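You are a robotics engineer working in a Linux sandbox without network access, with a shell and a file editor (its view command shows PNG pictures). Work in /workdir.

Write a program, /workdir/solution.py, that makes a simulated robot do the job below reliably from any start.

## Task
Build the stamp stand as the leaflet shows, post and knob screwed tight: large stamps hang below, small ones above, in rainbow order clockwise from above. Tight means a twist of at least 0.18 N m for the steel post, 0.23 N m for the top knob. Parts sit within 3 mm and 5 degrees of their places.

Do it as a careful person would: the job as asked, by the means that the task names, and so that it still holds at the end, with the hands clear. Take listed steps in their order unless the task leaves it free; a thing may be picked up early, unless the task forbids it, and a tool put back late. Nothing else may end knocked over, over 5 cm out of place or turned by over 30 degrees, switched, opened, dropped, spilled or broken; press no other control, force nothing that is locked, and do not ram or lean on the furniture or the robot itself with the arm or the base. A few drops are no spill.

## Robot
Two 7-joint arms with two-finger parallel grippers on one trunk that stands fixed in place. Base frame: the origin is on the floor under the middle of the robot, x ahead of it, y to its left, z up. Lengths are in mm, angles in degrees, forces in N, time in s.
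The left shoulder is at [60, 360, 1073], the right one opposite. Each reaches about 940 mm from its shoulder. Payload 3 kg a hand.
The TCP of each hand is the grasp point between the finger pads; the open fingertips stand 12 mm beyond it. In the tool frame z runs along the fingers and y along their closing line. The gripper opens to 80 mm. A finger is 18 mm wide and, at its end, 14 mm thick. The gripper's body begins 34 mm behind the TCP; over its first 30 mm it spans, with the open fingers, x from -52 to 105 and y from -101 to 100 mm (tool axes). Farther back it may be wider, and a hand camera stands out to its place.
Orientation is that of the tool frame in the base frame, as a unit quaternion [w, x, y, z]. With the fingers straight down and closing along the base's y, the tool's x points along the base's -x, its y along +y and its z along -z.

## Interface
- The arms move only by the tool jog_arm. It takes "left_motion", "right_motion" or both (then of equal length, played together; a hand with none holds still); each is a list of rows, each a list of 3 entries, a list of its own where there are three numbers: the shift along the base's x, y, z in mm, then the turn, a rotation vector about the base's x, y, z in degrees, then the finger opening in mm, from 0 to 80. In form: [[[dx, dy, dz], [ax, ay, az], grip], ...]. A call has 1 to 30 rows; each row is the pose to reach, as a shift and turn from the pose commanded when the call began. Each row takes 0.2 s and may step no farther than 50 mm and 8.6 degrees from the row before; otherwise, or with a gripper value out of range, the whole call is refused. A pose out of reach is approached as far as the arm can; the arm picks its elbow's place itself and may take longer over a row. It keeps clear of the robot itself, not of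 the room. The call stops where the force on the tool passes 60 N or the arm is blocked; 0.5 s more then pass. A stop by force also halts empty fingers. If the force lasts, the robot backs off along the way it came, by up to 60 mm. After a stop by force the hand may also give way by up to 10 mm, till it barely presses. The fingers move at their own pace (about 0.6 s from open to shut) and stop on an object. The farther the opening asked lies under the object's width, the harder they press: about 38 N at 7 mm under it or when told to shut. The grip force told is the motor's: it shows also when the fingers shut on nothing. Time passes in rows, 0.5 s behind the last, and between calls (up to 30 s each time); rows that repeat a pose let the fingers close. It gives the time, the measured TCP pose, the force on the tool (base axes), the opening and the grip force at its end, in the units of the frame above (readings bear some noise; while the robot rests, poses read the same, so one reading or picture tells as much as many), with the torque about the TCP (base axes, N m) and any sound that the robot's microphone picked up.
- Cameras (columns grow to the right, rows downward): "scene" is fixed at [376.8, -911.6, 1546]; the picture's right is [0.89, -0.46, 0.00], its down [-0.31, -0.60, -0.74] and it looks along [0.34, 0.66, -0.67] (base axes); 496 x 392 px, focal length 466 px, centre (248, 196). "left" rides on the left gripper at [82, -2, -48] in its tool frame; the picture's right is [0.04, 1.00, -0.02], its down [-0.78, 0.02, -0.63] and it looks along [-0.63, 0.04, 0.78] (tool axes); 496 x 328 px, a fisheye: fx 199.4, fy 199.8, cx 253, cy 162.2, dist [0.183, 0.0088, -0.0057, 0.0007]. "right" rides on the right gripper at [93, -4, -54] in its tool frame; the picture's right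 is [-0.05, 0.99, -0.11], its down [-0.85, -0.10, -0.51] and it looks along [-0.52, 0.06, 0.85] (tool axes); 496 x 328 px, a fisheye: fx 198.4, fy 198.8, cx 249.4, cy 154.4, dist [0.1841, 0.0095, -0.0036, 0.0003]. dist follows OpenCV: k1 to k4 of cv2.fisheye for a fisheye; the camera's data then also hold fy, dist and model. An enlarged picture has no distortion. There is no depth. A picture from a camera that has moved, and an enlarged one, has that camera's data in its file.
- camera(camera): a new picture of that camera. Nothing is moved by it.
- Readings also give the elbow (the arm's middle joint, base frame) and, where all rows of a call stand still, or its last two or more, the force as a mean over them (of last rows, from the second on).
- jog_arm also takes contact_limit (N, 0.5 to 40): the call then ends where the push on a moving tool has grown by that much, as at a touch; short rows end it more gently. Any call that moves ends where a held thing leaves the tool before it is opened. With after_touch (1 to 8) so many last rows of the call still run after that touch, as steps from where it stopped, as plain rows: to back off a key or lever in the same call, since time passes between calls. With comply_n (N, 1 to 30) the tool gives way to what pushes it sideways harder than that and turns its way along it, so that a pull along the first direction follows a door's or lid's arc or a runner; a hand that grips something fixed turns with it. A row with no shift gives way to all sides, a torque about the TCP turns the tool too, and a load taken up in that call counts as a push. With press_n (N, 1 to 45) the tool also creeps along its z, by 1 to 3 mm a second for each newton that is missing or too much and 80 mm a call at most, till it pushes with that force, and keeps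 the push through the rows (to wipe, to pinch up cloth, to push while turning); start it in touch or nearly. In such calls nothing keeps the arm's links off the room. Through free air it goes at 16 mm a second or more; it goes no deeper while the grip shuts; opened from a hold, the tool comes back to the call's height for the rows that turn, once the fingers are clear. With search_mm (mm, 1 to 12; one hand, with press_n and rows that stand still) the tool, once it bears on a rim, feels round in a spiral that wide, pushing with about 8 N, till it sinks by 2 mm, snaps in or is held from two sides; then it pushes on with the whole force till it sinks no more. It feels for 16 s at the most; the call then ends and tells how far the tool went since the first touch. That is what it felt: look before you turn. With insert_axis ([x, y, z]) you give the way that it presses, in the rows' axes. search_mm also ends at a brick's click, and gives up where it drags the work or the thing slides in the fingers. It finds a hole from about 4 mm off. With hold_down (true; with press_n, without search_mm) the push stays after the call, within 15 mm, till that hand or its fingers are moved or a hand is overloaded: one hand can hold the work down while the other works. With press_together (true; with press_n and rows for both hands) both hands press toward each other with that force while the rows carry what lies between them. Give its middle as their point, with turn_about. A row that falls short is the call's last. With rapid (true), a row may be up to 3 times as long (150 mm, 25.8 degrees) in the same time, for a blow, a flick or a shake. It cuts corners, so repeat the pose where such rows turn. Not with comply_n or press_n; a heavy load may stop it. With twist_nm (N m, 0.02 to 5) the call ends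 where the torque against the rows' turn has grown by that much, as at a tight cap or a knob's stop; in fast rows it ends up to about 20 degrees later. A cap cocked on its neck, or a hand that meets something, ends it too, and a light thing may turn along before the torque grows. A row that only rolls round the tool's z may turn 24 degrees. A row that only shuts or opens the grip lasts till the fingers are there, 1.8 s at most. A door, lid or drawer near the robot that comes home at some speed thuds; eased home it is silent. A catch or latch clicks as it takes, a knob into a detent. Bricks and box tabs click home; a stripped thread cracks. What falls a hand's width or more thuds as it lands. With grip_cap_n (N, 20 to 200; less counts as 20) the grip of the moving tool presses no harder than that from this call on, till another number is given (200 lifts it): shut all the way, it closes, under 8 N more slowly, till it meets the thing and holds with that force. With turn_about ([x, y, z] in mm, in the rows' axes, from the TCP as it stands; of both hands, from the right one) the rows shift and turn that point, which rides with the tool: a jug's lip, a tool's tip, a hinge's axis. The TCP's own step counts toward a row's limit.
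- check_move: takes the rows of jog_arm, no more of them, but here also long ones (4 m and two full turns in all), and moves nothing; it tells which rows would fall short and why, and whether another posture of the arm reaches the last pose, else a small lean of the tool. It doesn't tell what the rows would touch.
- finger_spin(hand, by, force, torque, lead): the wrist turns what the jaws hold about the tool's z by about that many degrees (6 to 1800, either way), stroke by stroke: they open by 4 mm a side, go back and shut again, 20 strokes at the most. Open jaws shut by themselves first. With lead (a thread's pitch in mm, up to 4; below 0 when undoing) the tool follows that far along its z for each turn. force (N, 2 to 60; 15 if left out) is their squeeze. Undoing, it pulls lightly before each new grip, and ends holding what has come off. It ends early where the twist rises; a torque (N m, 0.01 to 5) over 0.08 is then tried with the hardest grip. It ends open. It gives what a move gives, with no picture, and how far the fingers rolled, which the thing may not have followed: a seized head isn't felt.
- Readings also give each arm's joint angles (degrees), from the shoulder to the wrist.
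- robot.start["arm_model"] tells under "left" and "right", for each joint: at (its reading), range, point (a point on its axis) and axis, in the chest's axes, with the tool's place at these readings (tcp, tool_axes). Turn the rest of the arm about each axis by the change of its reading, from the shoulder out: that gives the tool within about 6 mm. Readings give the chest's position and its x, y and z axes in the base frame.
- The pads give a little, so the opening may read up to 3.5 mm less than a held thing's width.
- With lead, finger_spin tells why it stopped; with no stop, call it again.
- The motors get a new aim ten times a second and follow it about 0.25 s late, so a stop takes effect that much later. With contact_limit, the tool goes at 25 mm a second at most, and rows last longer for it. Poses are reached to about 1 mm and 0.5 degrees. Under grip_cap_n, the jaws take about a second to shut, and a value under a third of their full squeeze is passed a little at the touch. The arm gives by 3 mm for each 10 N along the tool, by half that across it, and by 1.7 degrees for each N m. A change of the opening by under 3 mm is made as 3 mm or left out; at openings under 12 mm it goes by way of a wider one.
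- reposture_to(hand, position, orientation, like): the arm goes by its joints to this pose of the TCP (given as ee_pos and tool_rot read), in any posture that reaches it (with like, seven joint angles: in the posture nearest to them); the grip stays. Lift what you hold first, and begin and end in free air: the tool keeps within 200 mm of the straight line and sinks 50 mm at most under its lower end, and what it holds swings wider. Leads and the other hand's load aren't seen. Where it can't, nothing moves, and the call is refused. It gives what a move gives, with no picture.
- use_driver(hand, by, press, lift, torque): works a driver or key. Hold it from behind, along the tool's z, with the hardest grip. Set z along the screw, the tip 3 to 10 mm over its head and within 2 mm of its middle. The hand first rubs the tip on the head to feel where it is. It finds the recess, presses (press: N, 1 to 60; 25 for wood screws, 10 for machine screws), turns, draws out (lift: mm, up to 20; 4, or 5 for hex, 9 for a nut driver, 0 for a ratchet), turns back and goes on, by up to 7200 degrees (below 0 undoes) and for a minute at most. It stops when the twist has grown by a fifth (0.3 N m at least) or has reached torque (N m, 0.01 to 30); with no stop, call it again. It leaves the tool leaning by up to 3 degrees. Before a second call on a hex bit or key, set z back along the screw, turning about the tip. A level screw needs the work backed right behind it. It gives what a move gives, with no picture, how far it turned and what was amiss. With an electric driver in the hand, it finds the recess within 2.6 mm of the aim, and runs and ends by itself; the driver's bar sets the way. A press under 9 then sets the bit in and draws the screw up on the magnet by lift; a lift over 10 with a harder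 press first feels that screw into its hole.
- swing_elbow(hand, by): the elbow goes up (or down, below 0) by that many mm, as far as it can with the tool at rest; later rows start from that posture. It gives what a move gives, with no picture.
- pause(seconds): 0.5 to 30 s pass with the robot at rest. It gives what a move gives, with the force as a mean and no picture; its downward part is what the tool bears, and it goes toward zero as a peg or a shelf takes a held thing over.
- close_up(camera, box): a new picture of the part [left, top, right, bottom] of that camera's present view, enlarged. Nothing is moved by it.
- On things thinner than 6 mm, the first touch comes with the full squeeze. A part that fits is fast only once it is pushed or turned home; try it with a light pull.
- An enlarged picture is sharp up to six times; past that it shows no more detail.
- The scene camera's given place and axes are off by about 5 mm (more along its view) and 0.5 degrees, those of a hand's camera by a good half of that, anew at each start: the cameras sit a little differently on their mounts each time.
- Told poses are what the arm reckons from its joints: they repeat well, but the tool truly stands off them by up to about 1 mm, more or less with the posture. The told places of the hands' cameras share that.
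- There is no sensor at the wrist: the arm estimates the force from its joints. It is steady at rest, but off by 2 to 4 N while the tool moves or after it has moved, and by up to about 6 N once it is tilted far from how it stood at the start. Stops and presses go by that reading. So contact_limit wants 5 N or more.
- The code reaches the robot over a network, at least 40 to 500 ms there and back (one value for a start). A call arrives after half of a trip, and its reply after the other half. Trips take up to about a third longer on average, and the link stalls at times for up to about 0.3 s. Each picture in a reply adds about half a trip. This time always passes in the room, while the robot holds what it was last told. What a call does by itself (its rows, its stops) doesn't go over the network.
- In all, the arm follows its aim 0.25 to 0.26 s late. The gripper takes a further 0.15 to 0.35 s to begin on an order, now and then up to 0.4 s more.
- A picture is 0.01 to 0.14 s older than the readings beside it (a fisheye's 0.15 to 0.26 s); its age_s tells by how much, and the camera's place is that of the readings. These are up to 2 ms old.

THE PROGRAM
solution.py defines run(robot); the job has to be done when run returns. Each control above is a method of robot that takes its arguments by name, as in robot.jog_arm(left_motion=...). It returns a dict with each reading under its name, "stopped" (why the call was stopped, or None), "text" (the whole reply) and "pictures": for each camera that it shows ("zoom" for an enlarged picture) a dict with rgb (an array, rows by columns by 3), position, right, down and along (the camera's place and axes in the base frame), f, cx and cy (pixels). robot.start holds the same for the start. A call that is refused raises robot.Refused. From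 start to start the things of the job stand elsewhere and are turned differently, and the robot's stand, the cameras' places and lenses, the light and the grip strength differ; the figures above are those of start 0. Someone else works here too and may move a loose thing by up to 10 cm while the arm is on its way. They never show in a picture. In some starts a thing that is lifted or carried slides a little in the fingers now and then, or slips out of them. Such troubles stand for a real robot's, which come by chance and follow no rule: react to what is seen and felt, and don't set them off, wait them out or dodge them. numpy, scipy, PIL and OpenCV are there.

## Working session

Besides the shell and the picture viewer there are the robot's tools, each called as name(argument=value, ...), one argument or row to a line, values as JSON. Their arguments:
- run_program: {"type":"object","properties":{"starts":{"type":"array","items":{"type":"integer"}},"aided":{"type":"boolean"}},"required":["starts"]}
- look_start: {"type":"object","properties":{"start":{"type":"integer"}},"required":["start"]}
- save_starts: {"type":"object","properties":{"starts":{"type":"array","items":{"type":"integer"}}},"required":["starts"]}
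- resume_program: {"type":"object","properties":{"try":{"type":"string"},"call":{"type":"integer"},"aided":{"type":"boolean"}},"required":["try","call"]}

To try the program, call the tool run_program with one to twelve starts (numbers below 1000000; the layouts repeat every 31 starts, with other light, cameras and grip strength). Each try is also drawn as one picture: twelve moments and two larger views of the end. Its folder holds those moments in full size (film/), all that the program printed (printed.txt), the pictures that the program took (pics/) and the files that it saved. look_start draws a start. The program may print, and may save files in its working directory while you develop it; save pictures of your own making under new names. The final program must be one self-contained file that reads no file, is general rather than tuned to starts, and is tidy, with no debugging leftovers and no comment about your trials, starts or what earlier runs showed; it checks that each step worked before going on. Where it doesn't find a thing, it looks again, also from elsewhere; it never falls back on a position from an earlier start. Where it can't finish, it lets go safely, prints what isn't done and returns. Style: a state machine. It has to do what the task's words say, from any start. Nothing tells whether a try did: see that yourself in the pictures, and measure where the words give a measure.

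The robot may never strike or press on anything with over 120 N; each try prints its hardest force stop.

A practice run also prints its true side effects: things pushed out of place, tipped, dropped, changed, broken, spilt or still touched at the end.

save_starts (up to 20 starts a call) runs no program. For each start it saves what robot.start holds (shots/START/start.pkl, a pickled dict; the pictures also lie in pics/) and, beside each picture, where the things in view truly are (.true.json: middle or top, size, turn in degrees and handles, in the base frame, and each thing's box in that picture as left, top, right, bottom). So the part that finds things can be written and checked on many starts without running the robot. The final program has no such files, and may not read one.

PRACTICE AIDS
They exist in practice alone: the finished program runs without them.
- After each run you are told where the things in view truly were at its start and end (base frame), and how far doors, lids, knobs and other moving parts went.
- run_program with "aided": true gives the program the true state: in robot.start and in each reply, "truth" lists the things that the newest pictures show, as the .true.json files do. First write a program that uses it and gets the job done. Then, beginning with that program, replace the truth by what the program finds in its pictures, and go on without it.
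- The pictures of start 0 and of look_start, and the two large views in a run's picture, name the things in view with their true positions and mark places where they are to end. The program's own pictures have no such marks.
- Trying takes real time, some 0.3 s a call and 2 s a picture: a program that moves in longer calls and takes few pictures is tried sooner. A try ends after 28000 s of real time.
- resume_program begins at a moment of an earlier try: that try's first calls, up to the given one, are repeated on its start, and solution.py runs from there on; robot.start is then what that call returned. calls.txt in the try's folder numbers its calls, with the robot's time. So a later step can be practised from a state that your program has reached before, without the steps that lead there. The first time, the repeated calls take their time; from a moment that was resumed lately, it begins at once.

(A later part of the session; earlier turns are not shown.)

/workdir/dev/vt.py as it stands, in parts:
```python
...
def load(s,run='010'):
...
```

```bash
cd /workdir; cat dev/lg; ls runs/011_start3 | head -50; cut -c1-260 runs/011_start3/log.txt | head -120
```

```text
#!/bin/bash
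sed -e 's/| joint angles[^|]*\]//' -e 's/; the commanded pose.*//' -e 's/ft_force/F/;s/finger_gap/gap/;s/grasp_force/gf/;s/\.0\([],]\)/\1/g' $1/log.txt | cut -c1-520
calls.txt
film
film.png
log.txt
pics
printed.txt
solution.py
st_0035.pkl
st_0047.pkl
st_0081.pkl
st_0082.pkl
st_0084.pkl
st_0085.pkl
st_0087.pkl
st_0088.pkl
st_0090.pkl
st_0091.pkl
st_0093.pkl
st_0094.pkl
st_0096.pkl
st_0097.pkl
st_0099.pkl
st_0100.pkl
st_0102.pkl
v_0003.pkl
v_0006.pkl
v_0009.pkl
v_0012.pkl
v_0018.pkl
v_0022.pkl
v_0026.pkl
v_0030.pkl
v_0034.pkl
v_0038.pkl
v_0041.pkl
v_0044.pkl
v_0047.pkl
v_0050.pkl
v_0053.pkl
v_0056.pkl
v_0059.pkl
v_0065.pkl
v_0069.pkl
v_0073.pkl
v_0077.pkl
v_0081.pkl
v_0084.pkl
v_0087.pkl
v_0090.pkl
v_0093.pkl
   0     0 SURVEY None right
   1     2     . r 7 [440.4, -520.5, 1114.7] F [-1.8, 0.3, -1.6] Mz -0.08 gap 80.0 q [ -9 -32 -14 145  -4  57 -20]  
   4     5     . l 5 [439.9, -0.4, 1115.4] F [0.8, 0.4, 1.3] Mz -0.09 gap 80.0 q [ 34 -10  11 125  -6  58  48]  
   7    10     . l 9 [439.6, 280.4, 1114.5] F [1.0, -1.1, -1.0] Mz 0.0 gap 80.0 q [ 24 -37 -10 149 -10  58  20]  
  10    14     . r 9 [439.2, -249.7, 1115.6] F [-0.1, -2.2, -0.9] Mz 0.06 gap 80.0 q [  4 -36  12 148   5  57  12]  
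  12    15 CALIBRATE None right
  14    19     . l 7 [399.8, 500.7, 1115.1] F [1.0, -0.4, 0.0] Mz 0.06 gap 80.0 q [ 13 -40 -30 144 -19  73  -5]  
  16    21     . r 8 [604.2, -123.9, 1042.5] F [-1.9, -0.6, -1.3] Mz -0.01 gap 80.0 q [ -1  10  26 110  -5  61  74]  
  20    25     . r 4 [603.8, -123.9, 918.1] F [-1.0, 0.3, 0.1] Mz 0.07 gap 80.0 q [  2  20  23 117 -11  44  78]  
  24    30     . r 12 [578.2, -134.9, 917.6] F [-0.2, -2.5, 0.0] Mz 0.13 gap 80.0 q [-10  13  31 136 -21  16  15]  
  28    35     . r 13 [603.4, -124.4, 917.4] F [-1.3, -0.7, -1.4] Mz 0.09 gap 80.0 q [-23  28  49 116 -28  48 -67]  
  32    40     . r 13 [573.6, -136.7, 918.2] F [0.3, -2.3, -0.9] Mz 0.11 gap 80.0 q [ -35   20   55  134  -61   21 -118]  
  34    41   calib foot 0.95 scale 1.0563 [ 624.5 -115.5  754.3] err [-0.5  0.5  1.4] tilt 0 yaw 8.0
  34    41 CALIBRATE None right
  35    41    CHECK right hand would fall short: row 26, 27 (row 26: joint 2, 7 at its end (1 is at the shoulder); short by 7.0 mm and 125.0 degrees; another posture of the arm reaches the last pose) [-35.1, 19.9, 55.1, 134.1, -60.6, 21.4, -118.3]
  35    41   TROUBLE Trouble('the right arm has no way to the None')
  35    41 RECOVER None right
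  35    41 SURVEY None right
  36    49     . r 30 [519.7, -520.5, 1114.5] F [0.2, 0.3, -1.7] Mz -0.15 gap 80.0 q [-144   35  128  139  -30   47    2]  
  39    55     . l 15 [520.5, 0.8, 1114.7] F [1.0, -0.5, 0.7] Mz 0.06 gap 80.0 q [ 30  -3  11 120 -17  49  50]  
  42    60     . l 9 [520.2, 279.1, 1115.4] F [0.0, -0.5, 0.3] Mz -0.14 gap 80.0 q [ 22 -26 -10 144 -13  42  20]  
  45    64     . r 9 [520.0, -249.9, 1115.2] F [-0.7, -3.0, -1.5] Mz 0.08 gap 80.0 q [-125   30  143  142  -33   48   38]  
  47    65   TROUBLE Trouble("the large disc isn't to be seen")
  47    65 RECOVER None right
  47    65 SURVEY None right
  48    69     . r 10 [380.0, -520.1, 1114.9] F [0.3, 0.9, -1.7] Mz -0.05 gap 80.0 q [-143   59  132  143  -39   86   10]  
  51    73     . l 10 [380.4, -0.2, 1115.1] F [1.4, 0.2, -0.2] Mz 0.09 gap 80.0 q [ 37 -13  10 127   3  66  46]  
  54    77     . l 9 [379.4, 280.8, 1114.0] F [1.7, -0.6, 0.4] Mz 0.03 gap 80.0 q [ 25 -43 -10 150  -7  72  20]  
  57    82     . r 9 [379.8, -249.3, 1115.3] F [-1.8, -1.5, -0.8] Mz 0.02 gap 80.0 q [-121   48  148  148  -24   77   42]  
  59    83 CALIBRATE None right
  61    87     . r 7 [399.7, -500.5, 1114.8] F [-1.2, 1.4, -1.8] Mz -0.09 gap 80.0 q [-136   59  130  141  -41   87   15]  
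  63    90     . l 7 [474.2, 140.2, 1047.7] F [0.2, 1.3, 0.6] Mz 0.04 gap 80.0 q [ 23 -12   5 136   2  56  68]  
  67    93     . l 4 [474.8, 138.7, 922.1] F [1.7, 1.3, -1.1] Mz 0.01 gap 80.0 q [ 22   1   6 142   0  37  70]  
  71    98     . l 12 [451.4, 151.0, 923.0] F [0.7, 0.1, 1.6] Mz 0.04 gap 80.0 q [ 27  -6   2 159   2   9  -2]  
  75   104     . l 13 [475.5, 139.0, 922.3] F [0.9, 1.9, 0.4] Mz 0.05 gap 80.0 q [ 31   1  -3 143   0  36 -85]  
  79   109     . l 13 [444.6, 154.1, 922.4] F [0.8, 0.7, 0.1] Mz -0.05 gap 80.0 q [  24   -7   -2  160  -38    6 -133]  
  81   110   calib large disc 0.93 scale 1.0554 [497.1 128.3 752.6] err [0.1 0.3 0. ] tilt 0 yaw -167.0 dyaw 0.0
  81   110 CALIBRATE None left
  81   110 TAKE_STOCK None left
  81   110 SEARCH None left
  81   110 CHOOSE None left
  81   110   plan turn 0 ('large disc', 'right', 0, 0, np.float64(0.0)) cpu 0.0
  81   110 FETCH large disc left
  82   110    CHECK left hand would fall short: row 25, 26, 27 (row 25: joint 2, 7 at its end (1 is at the shoulder); short by 6.0 mm and 131.0 degrees; another posture of the arm reaches the last pose) [24.5, -6.8, -1.6, 160.0, -37.6, 6.4, -133.6]
  82   110   TROUBLE Trouble('the left arm has no way to the large disc')
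  82   110 RECOVER large disc left
  84   115 CHOOSE large disc left
  84   115   plan turn 0 ('large disc', 'right', 0, 0, np.float64(0.0)) cpu 0.0
  84   115 FETCH large disc left
  85   115    CHECK left hand would fall short: row 25, 26, 27 (row 25: joint 2, 7 at its end (1 is at the shoulder); short by 6.0 mm and 131.0 degrees; another posture of the arm reaches the last pose) [24.5, -6.8, -1.6, 160.0, -37.6, 6.4, -133.6]
  85   115   TROUBLE Trouble('the left arm has no way to the large disc')
  85   115 RECOVER large disc left
  87   117 CHOOSE large disc left
  87   117   plan turn 0 ('large disc', 'right', 0, 0, np.float64(0.0)) cpu 0.0
  87   117 FETCH large disc left
  88   117    CHECK left hand would fall short: row 25, 26, 27 (row 25: joint 2, 7 at its end (1 is at the shoulder); short by 6.0 mm and 131.0 degrees; another posture of the arm reaches the last pose) [24.5, -6.8, -1.6, 160.0, -37.6, 6.4, -133.6]
  88   117   TROUBLE Trouble('the left arm has no way to the large disc')
  88   117 RECOVER large disc left
  90   119 CHOOSE large disc left
  90   119   plan turn 0 ('large disc', 'right', 0, 0, np.float64(0.0)) cpu 0.0
  90   119 FETCH large disc left
  91   119    CHECK left hand would fall short: row 25, 26, 27 (row 25: joint 2, 7 at its end (1 is at the shoulder); short by 6.0 mm and 131.0 degrees; another posture of the arm reaches the last pose) [24.5, -6.8, -1.6, 160.0, -37.6, 6.4, -133.6]
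  91   119   TROUBLE Trouble('the left arm has no way to the large disc')
  91   119 RECOVER large disc left
  93   121 CHOOSE large disc left
  93   121   plan turn 0 ('large disc', 'right', 0, 0, np.float64(0.0)) cpu 0.0
  93   121 FETCH large disc left
  94   121    CHECK left hand would fall short: row 25, 26, 27 (row 25: joint 2, 7 at its end (1 is at the shoulder); short by 6.0 mm and 131.0 degrees; another posture of the arm reaches the last pose) [24.5, -6.8, -1.6, 160.0, -37.6, 6.4, -133.6]
  94   121   TROUBLE Trouble('the left arm has no way to the large disc')
  94   121 RECOVER large disc left
  96   123 CHOOSE large disc left
  96   123   plan turn 0 ('large disc', 'right', 0, 0, np.float64(0.0)) cpu 0.0
  96   123 FETCH large disc left
  97   123    CHECK left hand would fall short: row 25, 26, 27 (row 25: joint 2, 7 at its end (1 is at the shoulder); short by 6.0 mm and 131.0 degrees; another posture of the arm reaches the last pose) [24.5, -6.8, -1.6, 160.0, -37.6, 6.4, -133.6]
  97   123   TROUBLE Trouble('the left arm has no way to the large disc')
  97   123 RECOVER large disc left
  99   125 CHOOSE large disc left
  99   125   plan turn 0 ('large disc', 'right', 0, 0, np.float64(0.0)) cpu 0.0
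  99   125 FETCH large disc left
 100   125    CHECK left hand would fall short: row 25, 26, 27 (row 25: joint 2, 7 at its end (1 is at the shoulder); short by 6.0 mm and 131.0 degrees; another posture of the arm reaches the last pose) [24.5, -6.8, -1.6, 160.0, -37.6, 6.4, -133.6]
 100   125   TROUBLE Trouble('the left arm has no way to the large disc')
 100   125 RECOVER large disc left
 102   127 CHOOSE large disc left
 102   127   plan turn 0 ('large disc', 'right', 0, 0, np.float64(0.0)) cpu 0.0
 102   127 FETCH large disc left
 103   127    CHECK left hand would fall short: row 25, 26, 27 (row 25: joint 2, 7 at its end (1 is at the shoulder); short by 6.0 mm and 131.0 degrees; another posture of the arm reaches the last pose) [24.5, -6.8, -1.6, 160.0, -37.6, 6.4, -133.6]
 103   127   TROUBLE Trouble('the left arm has no way to the large disc')
 103   127 FINISH large disc left
 104   127    CHECK left hand would fall short: row 25, 26, 27 (row 25: joint 2, 7 at its end (1 is at the shoulder); short by 6.0 mm and 131.0 degrees; another posture of the arm reaches the last pose) [24.5, -6.8, -1.6, 160.0, -37.6, 6.4, -133.6]
 104   127 END cpu 8
```

```bash
cd /workdir; grep -v '     \.' runs/011_start12/log.txt | cut -c1-260 | head -230
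```

```text
   0     0 SURVEY None right
  12    13 CALIBRATE None right
  34    36   calib foot 0.99 scale 0.9539 [ 559.9 -167.9  753.6] err [0.9 0.1 2. ] tilt 0 yaw 166.0
  34    36 CALIBRATE None right
  35    36    CHECK right hand would fall short: row 25, 26 (row 25: joint 2, 7 at its end (1 is at the shoulder); short by 6.0 mm and 126.0 degrees; another posture of the arm reaches the last pose) [-13.6, 0.1, 30.8, 152.7, -34.1, 6.7, -136.2]
  35    36   TROUBLE Trouble('the right arm has no way to the None')
  35    36 RECOVER None right
  35    36 SURVEY None right
  47    58   TROUBLE Trouble("the large disc isn't to be seen")
  47    58 RECOVER None right
  47    58 SURVEY None right
  59    75 CALIBRATE None right
  81    98   calib large disc 0.99 scale 0.9568 [479.3  46.5 750.4] err [ 0.3  0.5 -0.9] tilt 0 yaw -72.0 dyaw 0.3
  81    98 CALIBRATE None left
  81    98 TAKE_STOCK None left
  81    98 SEARCH None left
  81    98 CHOOSE None left
  81    98   plan turn 0 ('large disc', 'left', 0, 1, np.float64(0.0)) cpu 0.0
  81    98 FETCH large disc left
  85   107   stand foot True 0.98 3 moved [ 3.1 -0.6 -0.4] 0.0 err [0.8 0.6 0.2] tilt 0 yaw 166.0
  95   120   hold large disc 0.94 tcp shift [-1.1  0.5  1.7] rot [-0.  -0.2 -0. ] err [ 0.3  0.7 -0.9] tilt 0 yaw -72.0 dyaw 0.4
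  95   120 DELIVER large disc left
  95   120 MOUNT large disc left
  99   124   hold large disc 0.93 tcp shift [ 0.  -0.1 -0. ] rot [ 0.  -0.  -0.1] err [ 0.8  0.7 -1.3] tilt 0 yaw -78.0 dyaw 0.2
 101   129     ! l 16 ('contact_limit', 6.0) [558.5, -166.8, 847.9] F [0.0, -0.3, 0.7] Mz 0.11 gap 27.6 q [45 47  2 82 -2 52  4] stopped in row 16 (left hand): the force on the tool changed by as much as was asked; the  
 103   132 CHECK large disc left
 105   134   placed large disc True 0.95 off [ 0.1 -0.5 -0.2] 0.0  err [-0.1  0.1 -0.2] tilt 0 yaw -78.0 dyaw -0.3
 105   134 CHOOSE large disc left
 105   134   plan turn 0 ('post', 'right', 0, -1, np.float64(0.0)) cpu 0.0
 105   134 FETCH post left
 115   152     ! r 5 [609.8, 56.4, 878.1] F [0.5, 0.6, -1.7] Mz -0.06 gap 6.5 q [  0  49  46  91 -40  58  23] stopped in row 5 (right hand): the held thing left the tool; the commanded pose is now the 
 115   152   TROUBLE Trouble("the right arm didn't arrive (stopped in row 5 (right hand): the held thing left the tool; the commanded pose is now the measured one)")
 115   152 RECOVER post right
 117   153   hold post 0.83 tcp shift [ 5.7 -0.4 23.7] rot [0.  1.4 0. ] err [ 0.4 -1.2  2.2] tilt 3 yaw 60.0
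 117   153 CHOOSE post right
 117   153 DELIVER post right
 117   153 MOUNT post right
 121   158   hold post 0.94 tcp shift [ 3.2 -0.  -0.1] rot [ 0.  -4.7  0. ] err [ 0.3 -1.   1.6] tilt 4 yaw 48.0
 121   158   stand large disc True 0.95 4 moved [ 0.6 -1.   1.2] -0.1 err [ 0.6 -0.9  1. ] tilt 0 yaw -78.0 dyaw -0.4
 123   161     ! r 10 ('contact_limit', 6.0) [567.0, -164.8, 951.2] F [-0.3, 1.7, -3.6] Mz -0.01 gap 6.5 q [-36  18  59 124 -20  52  11] stopped in row 7 (right hand): the force on the tool changed by as much as was asked; the  
 123   161 SCREW post right
 125   164 SCREW post right
 129   171   stand large disc True 1.00 4 moved [-0.9  0.1 -0.5] -0.2 err [-0.3 -0.8  0.5] tilt 0 yaw -78.0 dyaw -0.6
 134   182   stroke [270.  12.   6.] {'twist_nm': 0.4} -> 269 False [('st', [559.0, -168.0, 804.0], 166.0), ('la', [560.0, -168.0, 837.0], -78.0), ('st', [559.0, -168.0, 902.0], 138.0), ('sm', [700.0, -639.0, 759.0], -52.0)]
 140   194   stroke [270.  12.   6.] {'twist_nm': 0.4} -> 270 False [('st', [559.0, -167.0, 804.0], 166.0), ('la', [560.0, -168.0, 837.0], -78.0), ('st', [559.0, -167.0, 901.0], -132.0), ('sm', [700.0, -639.0, 759.0], -52.0)]
 146   207   stroke [269.  12.   6.] {'twist_nm': 0.4} -> 269 False [('st', [560.0, -167.0, 804.0], 166.0), ('la', [560.0, -168.0, 837.0], -78.0), ('st', [560.0, -167.0, 900.0], -41.0), ('sm', [700.0, -639.0, 759.0], -52.0)]
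 152   220   stroke [270.  12.   6.] {'twist_nm': 0.4} -> 270 False [('st', [560.0, -167.0, 804.0], 166.0), ('la', [560.0, -168.0, 837.0], -78.0), ('st', [559.0, -167.0, 899.0], 49.0), ('sm', [700.0, -639.0, 759.0], -52.0)]
 158   232   stroke [270.  12.   6.] {'twist_nm': 0.4} -> 270 False [('st', [560.0, -167.0, 804.0], 166.0), ('la', [560.0, -168.0, 837.0], -78.0), ('st', [560.0, -167.0, 899.0], 140.0), ('sm', [700.0, -639.0, 759.0], -52.0)]
 164   244   stroke [270.  12.   6.] {'twist_nm': 0.4} -> 270 False [('st', [560.0, -167.0, 804.0], 166.0), ('la', [560.0, -168.0, 837.0], -78.0), ('st', [560.0, -167.0, 898.0], -131.0), ('sm', [700.0, -639.0, 759.0], -52.0)]
 169   253     ! r 26 ('twist_nm', 0.4) [560.6, -168.0, 922.6] F [-0.1, -1.0, -0.1] Mz -0.26 gap 23.2 q [ -45   26   67  128  -33   47 -115] stopped in row 7 (right hand): the torque grew by the amount asked; the commanded pose is  
 170   253   stroke [270.  12.   6.] {'twist_nm': 0.4} -> 42 True [('st', [561.0, -168.0, 804.0], 166.0), ('la', [561.0, -169.0, 837.0], -78.0), ('st', [561.0, -168.0, 898.0], -172.0), ('sm', [700.0, -639.0, 759.0], -52.0)]
 174   257   stand large disc True 0.99 4 moved [ 1.4 -0.2  0.3] 0.3 err [ 0.1 -0.   0.8] tilt 0 yaw -78.0 dyaw -0.2
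 174   257 CHOOSE post right
 174   257   plan turn 0 ('large blue stamp', 'left', 22, 5, np.float64(1.2)) cpu 0.6
 174   257 FETCH large blue stamp right
 180   269   stand large disc True 0.58 4 moved [-0.9  2.2 -0.8] 0.9 err [-0.8  2.2  0.1] tilt 0 yaw -78.0 dyaw 0.6
 184   276 DELIVER large blue stamp left
 184   276 HANG large blue stamp left
 188   279   hold large blue stamp 0.97 tcp shift [-0.8  0.1  2.5] rot [ 0.  -0.8 -0. ] err [ 0.8  0.4 -1.3] tilt 0 yaw 60.0
 188   279   stand large disc True 0.64 4 moved [ 0.7 -1.1 -0.4] -0.4 err [-0.1  1.1 -0.3] tilt 0 yaw -78.0 dyaw 0.2
 192   288 CHECK large blue stamp left
 194   289   stand large disc True 0.76 4 moved [ 0.1 -0.4 -0. ] -0.0 err [-0.   0.7 -0.3] tilt 0 yaw -78.0 dyaw 0.2
 194   289   placed large blue stamp True 0.87 off [-0.2  0.2  0. ] -0.0 TRUE r -0.1 t +0.3 err [-0.1  0.6 -0.5] tilt 0 yaw 60.0
 194   289 CHOOSE large blue stamp left
 194   289   plan turn 0 ('large yellow stamp', 'right', 22, 56, np.float64(2.2)) cpu 0.6
 194   289 FETCH large yellow stamp left
 204   305 DELIVER large yellow stamp right
 204   305 HANG large yellow stamp right
 208   309   hold large yellow stamp 0.93 tcp shift [ 0.5 -0.5  0.3] rot [-0.  -1.3 -0. ] err [ 0.7 -1.4  1. ] tilt 0 yaw 30.0
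 208   309   stand large disc True 0.70 3 moved [1. 1. 0.] -0.3 err [ 0.9  1.7 -0.3] tilt 0 yaw -78.0 dyaw -0.1
 212   318 CHECK large yellow stamp right
 214   319   stand large disc True 0.76 4 moved [-0.7 -1.7  0.7] -0.4 err [ 0.3 -1.   0.4] tilt 0 yaw -78.0 dyaw -0.5
 214   319   placed large yellow stamp True 0.83 off [-1.   0.9  0. ] -0.0 TRUE r -0.8 t +0.2 err [ 0.5 -0.8  0.2] tilt 0 yaw 29.0
 214   319 CHOOSE large yellow stamp right
 214   319   plan turn 0 ('large orange stamp', 'right', -25, 5, np.float64(1.4)) cpu 0.5
 214   319 FETCH large orange stamp right
 222   332 DELIVER large orange stamp right
 222   332 HANG large orange stamp right
 226   334   hold large orange stamp 0.97 tcp shift [-0.4 -0.4  0.6] rot [ 0.   0.3 -0. ] err [ 0.7 -0.3  0.8] tilt 0 yaw 88.0
 226   334   stand large disc True 0.97 3 moved [0.8 0.5 0. ] 0.2 err [ 1.1 -0.5  0.4] tilt 0 yaw -78.0 dyaw -0.3
 230   343 CHECK large orange stamp right
 232   344   stand large disc True 0.98 4 moved [-0.1 -0.2  0.2] 0.0 err [ 1.  -0.7  0.6] tilt 0 yaw -78.0 dyaw -0.3
 232   344   placed large orange stamp True 0.94 off [-0.6 -0.2  0. ] 0.0 TRUE r -0.8 t -0.5 err [ 1.1 -0.8  0.4] tilt 0 yaw 89.0
 232   344 CHOOSE large orange stamp right
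 232   344   plan turn 0 ('large purple stamp', 'right', -25, -65, np.float64(2.6)) cpu 0.4
 232   344 FETCH large purple stamp right
 240   358 DELIVER large purple stamp right
 240   358 HANG large purple stamp right
 244   365   hold large purple stamp 0.97 tcp shift [-0.2  0.1  0.2] rot [-0.  -0.1  0. ] err [ 0.7 -0.5  0. ] tilt 0 yaw 106.0
 244   365   stand large disc True 0.99 3 moved [-0.3 -0.   0. ] 0.1 err [ 0.7 -0.7  0.6] tilt 0 yaw -78.0 dyaw -0.2
 248   374 CHECK large purple stamp right
 250   376   stand large disc True 0.96 4 moved [0.1 0.  0.1] -0.1 err [ 0.8 -0.7  0.8] tilt 0 yaw -78.0 dyaw -0.2
 250   376   placed large purple stamp True 0.88 off [-0.6 -0.1  0. ] 0.0 TRUE r -0.8 t +0.2 err [ 1.4 -0.7  0.6] tilt 0 yaw 106.0
 250   376 CHOOSE large purple stamp right
 250   376   plan turn 0 ('large green stamp', 'right', 22, 62, np.float64(2.3)) cpu 0.3
 250   376 FETCH large green stamp right
 258   388 DELIVER large green stamp right
 258   388 HANG large green stamp right
 262   393   hold large green stamp 0.87 tcp shift [-4.6 -0.5  4.7] rot [-0.   0.8 -0. ] err [ 5.2  0.4 -1.2] tilt 0 yaw 31.0
 262   393   stand large disc True 0.55 3 moved [ 0.  -0.3  0. ] 0.3 err [ 0.8 -1.   0.8] tilt 0 yaw -78.0 dyaw 0.0
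 266   402 CHECK large green stamp right
 268   403   stand large disc True 0.86 3 moved [-0.5 -0.3 -0. ] -0.4 err [ 0.3 -1.4  0.8] tilt 0 yaw -78.0 dyaw -0.4
 268   403   placed large green stamp True 0.62 off [2.2 0.9 0. ] -0.0 TRUE r +4.2 t +1.8 err [ 1.9  0.4 -0.4] tilt 3 yaw 31.0
 268   403 ADJUST large green stamp right
 272   406   stand large disc True 0.88 3 moved [ 0.2  0.2 -0. ] 0.2 err [ 0.5 -1.2  0.8] tilt 0 yaw -78.0 dyaw -0.2
 278   416 CHECK large green stamp right
 280   418   stand large disc True 0.91 3 moved [0.2 0.  0. ] 0.2 err [ 0.7 -1.2  0.8] tilt 0 yaw -78.0 dyaw 0.0
 280   418   placed large green stamp True 0.91 off [-0.5  0.1  0. ] -0.0 TRUE r -0.2 t +0.7 err [ 1.  -0.6  0.6] tilt 0 yaw 31.0
 280   418 CHOOSE large green stamp right
 280   418   plan turn 0 ('large red stamp', 'right', -15, -54, np.float64(1.8)) cpu 0.1
 280   418 FETCH large red stamp right
 288   430 DELIVER large red stamp right
 288   430 HANG large red stamp right
 292   435   hold large red stamp 1.00 tcp shift [-0.2 -0.1  0.4] rot [ 0.  -0.3 -0. ] err [ 0.4 -1.   1. ] tilt 0 yaw -31.0
 296   444 CHECK large red stamp right
 298   445   stand large disc True 0.96 3 moved [-0.1 -0.   0. ] -0.0 err [ 0.7 -1.2  0.8] tilt 0 yaw -78.0 dyaw -0.0
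 298   445   placed large red stamp True 0.87 off [-0. -0.  0.] 0.0 TRUE r -0.4 t -0.3 err [ 1.  -0.8  0.6] tilt 0 yaw -30.0
 298   445 CHOOSE large red stamp right
 298   445   plan turn 0 ('small disc', 'right', 0, 0, np.float64(0.0)) cpu 0.0
 298   445 FETCH small disc right
 302   448   stand large disc True 0.95 3 moved [-0.2 -0.   0. ] 0.0 err [ 0.5 -1.2  0.8] tilt 0 yaw -78.0 dyaw -0.0
 312   461   hold small disc 0.98 tcp shift [-0.3 -0.3  0.4] rot [ 0.   0.1 -0. ] err [ 0.1 -1.1  0.7] tilt 0 yaw -52.0 dyaw -0.2
 312   461 DELIVER small disc right
 312   461 MOUNT small disc right
 316   467   hold small disc 0.90 tcp shift [-0.  0. -0.] rot [-0.  0. -0.] err [ 0.8 -0.7  0.4] tilt 0 yaw -18.0 dyaw -0.4
 318   472     ! r 15 ('contact_limit', 6.0) [561.5, -169.0, 941.8] F [-0.4, 0.4, 0.8] Mz -0.1 gap 26.7 q [-53  34  78 126 -42  55  40] stopped in row 15 (right hand): the force on the tool changed by as much as was asked; the 
 320   475 CHECK small disc right
 322   476   placed small disc True 0.83 off [ 0.  -0.5  1. ] 0.2  err [ 0.5 -1.3  0.7] tilt 0 yaw -18.0 dyaw 0.2
 322   476 CHOOSE small disc right
 322   476   plan turn 0 ('knob', 'left', 0, -17, np.float64(0.3)) cpu 0.0
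 322   476 FETCH knob right
 332   493 DELIVER knob left
 332   493 MOUNT knob left
 336   498   hold knob 0.98 tcp shift [0.1 0.4 1. ] rot [0. 0. 0.] 
 336   498   stand small disc True 0.90 4 moved [-0.8  1.4 -1.4] 0.3 err [-0.4  0.2 -0.7] tilt 0 yaw -18.0 dyaw 0.5
 338   502     ! l 9 ('contact_limit', 6.0) [559.6, -168.3, 973.5] F [0.9, -0.5, 1.7] Mz 0.09 gap 29.1 q [42 38  6 78 -4 64  0] stopped in row 5 (left hand): the force on the tool changed by as much as was asked; the c 
 339   519     ! l 4 ('press_n', 8.0) ('search_mm', 5.0) ('insert_axis', [0.0, 0.0, -1.0]) [565.4, -167.7, 969.6] F [-0.4, 6.6, 8.2] Mz 0.06 gap 29.1 q [42 39  6 77 -4 65  0]  the left tool went since the first touch: [5.6, 0.7, -3.9]
 340   520     ! l 6 ('contact_limit', 6.0) [565.4, -166.6, 969.1] F [-1.2, 2.2, 0.6] Mz 0.01 gap 29.1 q [42 38  6 78 -4 64  0] stopped in row 3 (left hand): the force on the tool changed by as much as was asked; the c 
 340   520 SCREW knob left
 342   525   stroke [178.  12.   6.] {'twist_nm': 0.4} -> 178 False [('st', [566.0, -167.0, 804.0], 171.0), ('la', [566.0, -168.0, 837.0], -73.0), ('st', [566.0, -167.0, 898.0], -167.0), ('sm', [566.0, -168.0, 931.0], -13.0)]
 348   538   stroke [270.  12.   6.] {'twist_nm': 0.4} -> 270 False [('st', [566.0, -167.0, 804.0], 171.0), ('la', [566.0, -168.0, 837.0], -73.0), ('st', [566.0, -167.0, 898.0], -167.0), ('sm', [566.0, -168.0, 931.0], -13.0)]
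 354   551   stroke [270.  12.   6.] {'twist_nm': 0.4} -> 270 False [('st', [566.0, -167.0, 804.0], 171.0), ('la', [566.0, -168.0, 837.0], -73.0), ('st', [566.0, -167.0, 898.0], -167.0), ('sm', [566.0, -168.0, 931.0], -13.0)]
 360   567   stroke [270.  12.   6.] {'twist_nm': 0.4} -> 270 False [('st', [566.0, -167.0, 804.0], 171.0), ('la', [566.0, -168.0, 837.0], -73.0), ('st', [566.0, -167.0, 898.0], -167.0), ('sm', [566.0, -167.0, 931.0], -13.0)]
 366   582   stroke [270.  12.   6.] {'twist_nm': 0.4} -> 270 False [('st', [566.0, -167.0, 804.0], 171.0), ('la', [566.0, -168.0, 837.0], -73.0), ('st', [566.0, -167.0, 898.0], -167.0), ('sm', [566.0, -167.0, 931.0], -13.0)]
 372   595   stroke [270.  12.   6.] {'twist_nm': 0.4} -> 270 False [('st', [565.0, -167.0, 804.0], 171.0), ('la', [566.0, -168.0, 837.0], -73.0), ('st', [565.0, -167.0, 898.0], -167.0), ('sm', [566.0, -167.0, 931.0], -13.0)]
 378   608   stroke [270.  12.   6.] {'twist_nm': 0.4} -> 270 False [('st', [565.0, -167.0, 804.0], 171.0), ('la', [566.0, -168.0, 837.0], -73.0), ('st', [565.0, -167.0, 898.0], -167.0), ('sm', [565.0, -167.0, 931.0], -13.0)]
 384   621   stroke [270.  12.   6.] {'twist_nm': 0.4} -> 270 False [('st', [565.0, -167.0, 804.0], 171.0), ('la', [566.0, -168.0, 837.0], -73.0), ('st', [565.0, -167.0, 898.0], -167.0), ('sm', [565.0, -167.0, 931.0], -13.0)]
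 389   633     ! l 26 ('twist_nm', 0.4) [566.5, -167.1, 964.6] F [0.4, -1.7, 0.2] Mz -0.05 gap 28.8 q [ 30  41  23  77 -16  65 -72] stopped in row 17 (left hand): the torque grew by the amount asked; the commanded pose is  
 390   633   stroke [270.  12.   6.] {'twist_nm': 0.4} -> 169 True [('st', [566.0, -167.0, 804.0], 155.0), ('la', [567.0, -168.0, 837.0], -90.0), ('st', [566.0, -167.0, 897.0], 169.0), ('sm', [566.0, -167.0, 931.0], -37.0)]
 394   637   stand small disc False 0.34 4 moved [0. 0. 0.] 0.0 err [-5.4 -0.8 -0.7] tilt 0 yaw -37.0 dyaw 19.5
 394   637   stand small disc True 0.83 3 moved [6.3 0.4 0. ] -1.2 err [ 0.9 -0.4 -0.7] tilt 0 yaw -37.0 dyaw 0.2
 394   637 CHOOSE knob left
 394   637   plan turn 0 ('small yellow stamp', 'right', 0, -3, np.float64(0.1)) cpu 0.2
 394   637 FETCH small yellow stamp left
 404   653 DELIVER small yellow stamp right
 404   653 HANG small yellow stamp right
 408   658   hold small yellow stamp 0.99 tcp shift [ 0.9 -0.   0.2] rot [ 0.  -1.1  0. ] err [ 0.5 -0.2  0.8] tilt 1 yaw -106.0
 412   667 CHECK small yellow stamp right
 414   668   stand small disc True 0.71 3 moved [0.6 0.6 0. ] -0.1 err [ 1.5  0.3 -0.7] tilt 0 yaw -37.0 dyaw 0.1
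 414   668   placed small yellow stamp True 0.69 off [-0.5  0.8  0. ] 0.0 TRUE r -1.0 t +1.5 err [ 0.6  0.2 -0.9] tilt 0 yaw -105.0
 414   668 CHOOSE small yellow stamp right
 414   668   plan turn 0 ('small green stamp', 'right', 8, 56, np.float64(1.5)) cpu 0.2
 414   668 FETCH small green stamp right
 422   681 DELIVER small green stamp right
 422   681 HANG small green stamp right
 426   687   hold small green stamp 0.85 tcp shift [-0.1  0.4  0.9] rot [ 0.  -1.1 -0. ] err [ 0.4 -0.1  0.5] tilt 0 yaw -13.0
 426   687   stand small disc True 0.79 3 moved [ 0.6 -1.7  0. ] -0.2 err [ 2.1 -1.5 -0.7] tilt 0 yaw -37.0 dyaw -0.1
 428   693     ! r 10 ('contact_limit', 8.0) [521.9, -163.4, 944.1] F [0.3, 1.0, 1.4] Mz -0.04 gap 20.5 q [-62  28  87 136 -47  49  88] stopped in row 10 (right hand): the force on the tool changed by as much as was asked; the 
 430   696 CHECK small green stamp right
 432   697   stand small disc True 0.61 3 moved [0.7 0.4 0. ] 0.1 err [ 2.8 -1.  -0.7] tilt 0 yaw -37.0 dyaw 0.0
 432   697   placed small green stamp True 0.67 off [-0.4  2.2  0. ] 0.0 TRUE r -2.1 t +1.4 err [ 1.  -1.6 -0.9] tilt 0 yaw -14.0
 432   697 ADJUST small green stamp right
 436   700   stand small disc True 0.65 3 moved [-0.5 -0.1 -0. ] 0.2 err [ 2.3 -1.1 -0.7] tilt 0 yaw -37.0 dyaw 0.2
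 442   710 CHECK small green stamp right
 444   712   stand small disc True 0.67 3 moved [0.2 0.1 0. ] 0.1 err [ 2.4 -1.  -0.7] tilt 0 yaw -37.0 dyaw 0.3
 444   712   placed small green stamp True 0.78 off [-0.1 -0.3  0. ] 0.0 TRUE r -1.0 t +0.5 err [ 1.6 -0.3 -0.9] tilt 0 yaw -13.0
 444   712 CHOOSE small green stamp right
 444   712   plan turn 0 ('small red stamp', 'right', 0, 2, np.float64(0.0)) cpu 0.3
 444   712 FETCH small red stamp right
 452   724 DELIVER small red stamp right
 452   724 HANG small red stamp right
 456   732   hold small red stamp 0.91 tcp shift [ 0.7 -0.2  0.3] rot [ 0.  -1.3  0. ] err [0.5 0.  0.7] tilt 0 yaw -36.0
 460   741 CHECK small red stamp right
 462   742   stand small disc True 0.64 3 moved [-3.3  1.1  0. ] -0.1 err [-0.9  0.1 -0.7] tilt 0 yaw -37.0 dyaw 0.1
 462   742   placed small red stamp True 0.78 off [ 1.1 -0.   0. ] -0.0 TRUE r +1.0 t +0.8 err [-0.9 -0.6 -0.9] tilt 0 yaw -36.0
 462   742 CHOOSE small red stamp right
 462   742   plan turn 0 ('small purple stamp', 'right', -15, 2, np.float64(0.8)) cpu 0.3
 462   742 FETCH small purple stamp right
 470   758 DELIVER small purple stamp right
 470   758 HANG small purple stamp right
 474   764   hold small purple stamp 0.97 tcp shift [ 0.2 -0.1  0.1] rot [ 0.  -0.5 -0. ] err [ 0.4 -0.7  1.2] tilt 0 yaw -47.0
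 474   764   stand small disc True 0.67 3 moved [ 0.8  0.3 -0. ] 0.2 err [-0.1  0.4 -0.7] tilt 0 yaw -37.0 dyaw 0.3
 478   773 CHECK small purple stamp right
 480   774   stand small disc True 0.96 4 moved [ 0.8 -0.7  1.5] 0.2 err [ 0.7 -0.3  0.8] tilt 0 yaw -36.0 dyaw -0.6
 480   774   placed small purple stamp True 0.85 off [0.4 1.3 0. ] 0.0 TRUE r +0.4 t +0.5 err [ 0.4 -0.1  0.6] tilt 0 yaw -47.0
 480   774 CHOOSE small purple stamp right
 480   774   plan turn 0 ('small orange stamp', 'right', 8, 38, np.float64(1.2)) cpu 0.2
 480   774 FETCH small orange stamp right
 488   786 DELIVER small orange stamp right
 488   786 HANG small orange stamp right
 492   790   hold small orange stamp 0.82 tcp shift [ 1.1 -0.8  0.2] rot [-0.  -2.2 -0. ] err [ 0.7 -0.6  0.4] tilt 1 yaw 55.0
 496   799 CHECK small orange stamp right
 498   800   stand small disc True 0.65 3 moved [-0.3 -1.   0. ] 0.2 err [ 0.4 -1.3  0.8] tilt 0 yaw -36.0 dyaw -0.3
 498   800   placed small orange stamp True 1.00 off [-1.3 -0.2  0. ] 0.0 TRUE r -0.5 t -0.6 err [ 0.3 -0.5  0.6] tilt 0 yaw 55.0
 498   800 CHOOSE small orange stamp right
 498   800   plan turn 0 ('small blue stamp', 'right', 15, -2, np.float64(0.8)) cpu 0.1
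 498   800 FETCH small blue stamp right
 506   813 DELIVER small blue stamp right
 506   813 HANG small blue stamp right
 510   818   hold small blue stamp 0.92 tcp shift [ 0.6 -0.   0.3] rot [-0.  -1.5 -0. ] err [ 0.5 -0.2  1.3] tilt 0 yaw 151.0
 510   818   stand small disc True 0.98 3 moved [0.5 0.2 0. ] -0.2 err [ 0.9 -1.   0.8] tilt 0 yaw -36.0 dyaw -0.5
 514   827 CHECK small blue stamp right
 516   828   placed small blue stamp True 0.90 off [-0.5  0.4  0. ] -0.0 TRUE r -1.5 t -0.2 err [ 0.3 -0.3  0.6] tilt 0 yaw 150.0
 516   828 CHOOSE small blue stamp right
 516   828 INSPECT small blue stamp right
 516   828 FINISH small blue stamp right
 518   832 END cpu 25
```

View /workdir/runs/011_start12/film.png

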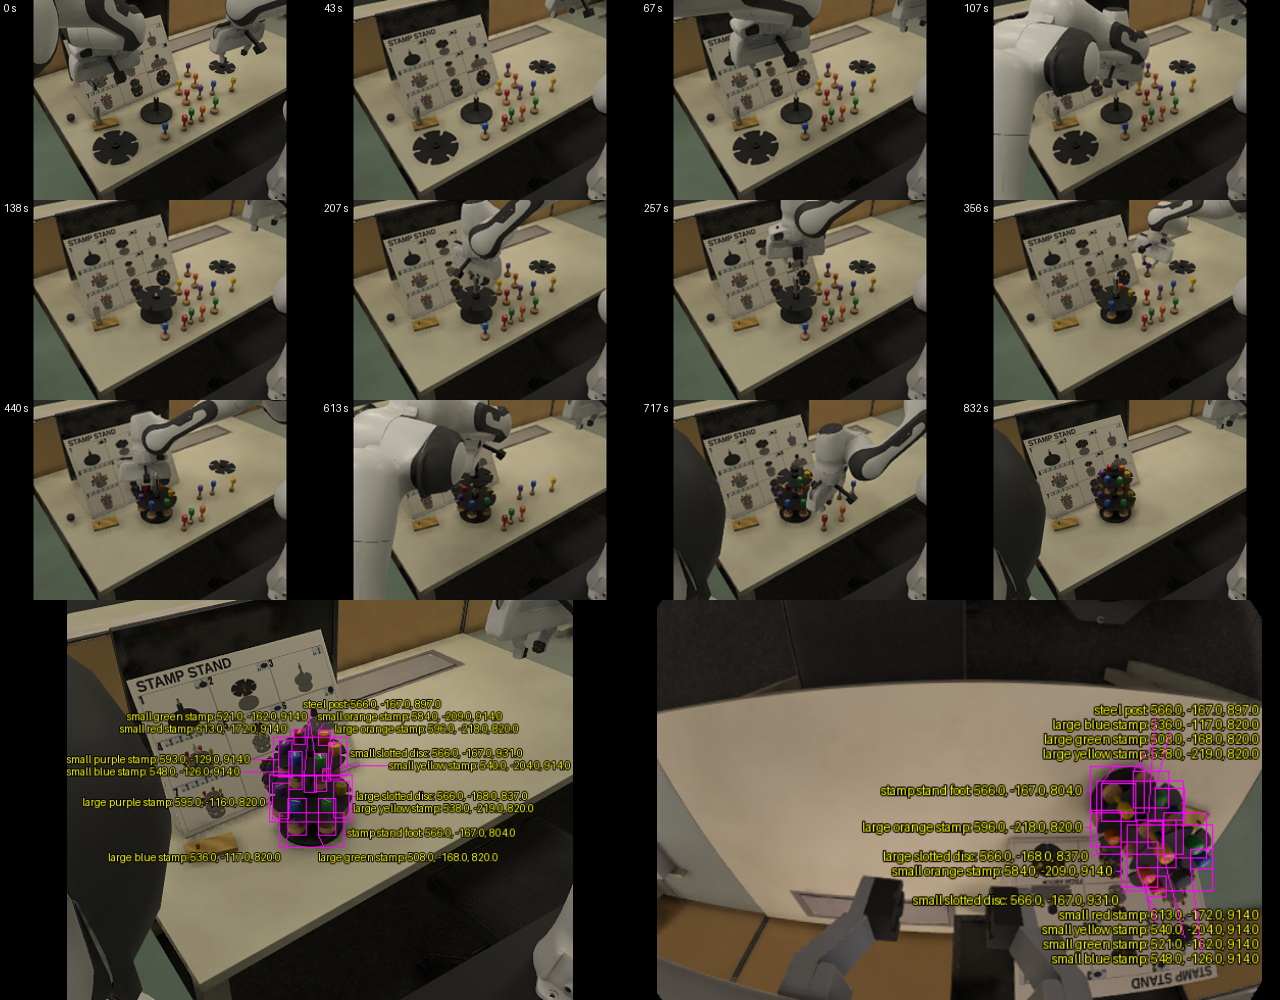

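```bash
cd /workdir; sed -n '113,117p;168,171p' runs/011_start12/calls.txt | cut -c1-400; cat dev/vt.py; grep -l finger_spin dev/*.py runs/*/solution.py; python3 -c "
import pickle
s=pickle.load(open('shots/0/start.pkl','rb'))
for h in ('left','right'):
    m=s['arm_model'][h]
    print(h, m if not isinstance(m,dict) else {k:(v if k!='joints' else [(j['at'],j['range']) for j in v]) for k,v in m.items()})
"; nproc
```

```text
113 149.1 s jog_arm
114 150.3 s jog_arm
115 151.8 s jog_arm
116 152.9 s pause
117 153.1 s close_up
168 250.9 s jog_arm
169 252.9 s jog_arm
170 253.0 s camera
171 254.2 s jog_arm
import pickle,glob,os,sys
from PIL import Image
D=os.path.dirname(os.path.abspath(__file__))
for f in ('a_shapes','b_vision','c_find','d_arm','e_scene','f_plan','g_job'):
    if os.path.exists(f'{D}/{f}.py'): exec(compile(open(f'{D}/{f}.py').read(),f,'exec'))
np.set_printoptions(precision=2,suppress=True,linewidth=170)
STARTS=[1,2,3,4,5,7,9,12,13,14,15]
def mkview(p,W):
    t,R,gap,_=p['poses'][p['cam']]; tool=pose(t,R)
    v=View(p,tool,inverse(tool)@camera_pose(p),gap,W[p['cam']]); v.cam=p['cam']; v.raw=p
    return v
def truth_parts(T):
    s=np.mean([T['large slotted disc']['size'][0]/168,T['stamp stand foot']['size'][0]/136,T['small slotted disc']['size'][0]/140])
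    z0=np.mean([t['centre'][2]-h*s/2 for n,t in T.items() for k,h in (('foot',110),('disc',16),('red',72)) if k in n]+[T['stamp stand foot']['foot_top_z'][0]])
    P={}
    for n,t in T.items():
        w=n.split(); kind={'foot':'foot','post':'post','disc':w[0]+' disc','stamp':w[0]+' stamp','knob':'knob'}[w[-1]]
        p=Part(kind,pose([*t['centre'][:2],z0+(12*s if kind=='post' else 0)],turn(Z*t['yaw'])),s,w[1] if w[-1]=='stamp' else None); P[str(p)]=p
    return P,s,z0
def load(s,run='010'):
    P=pickle.load(open(f'{D}/../runs/{run}_start{s}/pics.pkl','rb'))
    W={'right':white_of(P['s0']),'left':white_of(P['s2'])}
    V={k:mkview(p,W) for k,p in P.items()}
    for h in HANDS:
        vs=[v for v in V.values() if v.cam==h]
        M=pose(np.mean([v.mount[:3,3] for v in vs],0),Rotation.from_matrix([v.mount[:3,:3] for v in vs]).mean().as_matrix())
        for v in vs: v.tool=camera_pose(v.raw)@inverse(M); v.mount=M; v.told=M
    return (V,*truth_parts(P['s0']['truth']))
def draw(v,parts,others=(),k=2,crop=None,span=1.5):
    im=cv2.resize(np.clip(v.rgb*1.4,0,255).astype('uint8'),None,fx=k,fy=k,interpolation=cv2.INTER_CUBIC)
    for p in parts:
        o=Outline(p,v,[*parts,*others])
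        if not len(o.local): continue
        o.find_edges(span)
        for u,hit in zip(v.project(o.points()),o.hits()):
            cv2.circle(im,tuple(int(x) for x in (u*k-0.5)*16),16,(0,255,0) if hit else (255,0,255),-1,cv2.LINE_AA,4)
    if crop:
        c=v.project(parts[0].centre)*k; im=cv2.getRectSubPix(im,(crop,crop),tuple(map(float,np.round(c))))
    return im[::-1,::-1]
def show(ims,cols,out='/tmp/m.png'):
    ims=list(ims)
    while len(ims)%cols: ims.append(ims[0]*0)
    Image.fromarray(np.vstack([np.hstack(ims[i:i+cols]) for i in range(0,len(ims),cols)])).save(out)
def calib(V,P,verbose=False,yawoff=30):
    out={}
    for h in HANDS:
        n={'stamp stand foot':'foot','large slotted disc':'large disc','small slotted disc':'small disc'}[V[f'cal_{h}0'].raw['target']]
        far={'foot':'far_f_'+h,'large disc':'far_ld','small disc':'far_sd'}[n]
        vs=[V[f'cal_{h}{i}'] for i in range(4)]+[V[far]]
        p=P[n].at(turned(P[n].T,Z*yawoff))
        sc=fit_mount(p,vs,[q for q in P.values() if q is not P[n]])
        for v in V.values():
            if v.cam==h: v.mount=vs[0].mount; v.free=v.unhidden_pixels()
        if verbose:
            res=[]
            for v in vs:
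                q=p.at(p.T); fit([q],[v],(slide(X),slide(Y),slide(Z)),reach=2); res.append(norm(q.origin-p.origin))
            print(h,n,'score %.2f'%sc,'err',p.origin-P[n].origin,'s %.4f'%(p.scale/P[n].scale),'mount',vs[0].mount[:3,3]-vs[0].told[:3,3],turn_vector(vs[0].mount[:3,:3]@vs[0].told[:3,:3].T),'res',np.array(res))
        out[h]=(p,vs)
    return out
dev/e2.py
runs/005_start1/solution.py
runs/006_start1/solution.py
left {'at': [34.78, -11.18, 7.89, 133.34, 1.83, 57.75, 41.57], 'range': [[-164.0, 164.0], [-99.0, 99.0], [-164.0, 164.0], [6.0, 174.0], [-164.0, 164.0], [-33.0, 179.0], [-209.0, 119.0]], 'point': [[60.0, 360.0, 0.0], [60.0, 360.0, 0.0], [9.7, 395.0, 310.0], [69.1, 339.9, 325.8], [343.3, 93.3, 190.7], [343.3, 93.3, 190.7], [409.1, 34.9, 83.7]], 'axis': [[0.0, 0.0, -1.0], [0.5704, 0.8213, 0.0], [0.1593, -0.1106, -0.981], [0.6757, 0.7367, 0.0266], [-0.6328, 0.5611, 0.5335], [0.6632, 0.7484, -0.0004], [0.0003, 0.0003, 1.0]], 'slides': [False, False, False, False, False, False, False], 'tcp': [409.1, 34.9, -16.3], 'tool_axes': [[-1.0, -0.0005, 0.0003], [-0.0005, 1.0, -0.0003], [-0.0003, -0.0003, -1.0]]}
right {'at': [-1.88, -24.87, -0.68, 141.58, -0.34, 63.3, -2.44], 'range': [[-164.0, 164.0], [-99.0, 99.0], [-164.0, 164.0], [6.0, 174.0], [-164.0, 164.0], [-33.0, 179.0], [-209.0, 119.0]], 'point': [[60.0, -360.0, 0.0], [60.0, -360.0, 0.0], [-72.8, -355.6, 286.7], [1.9, -359.1, 321.4], [381.7, -375.2, 222.5], [381.7, -375.2, 222.5], [469.6, -378.8, 115.5]], 'axis': [[0.0, 0.0, 1.0], [0.0329, 0.9995, 0.0], [-0.4204, 0.0138, 0.9072], [0.0436, 0.999, 0.005], [0.8925, -0.0367, -0.4495], [0.041, 0.9992, -0.0003], [-0.0002, -0.0003, -1.0]], 'slides': [False, False, False, False, False, False, False], 'tcp': [469.6, -378.8, 15.5], 'tool_axes': [[-1.0, -0.0017, 0.0002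], [-0.0017, 1.0, -0.0003], [-0.0002, -0.0003, -1.0]]}
2
```

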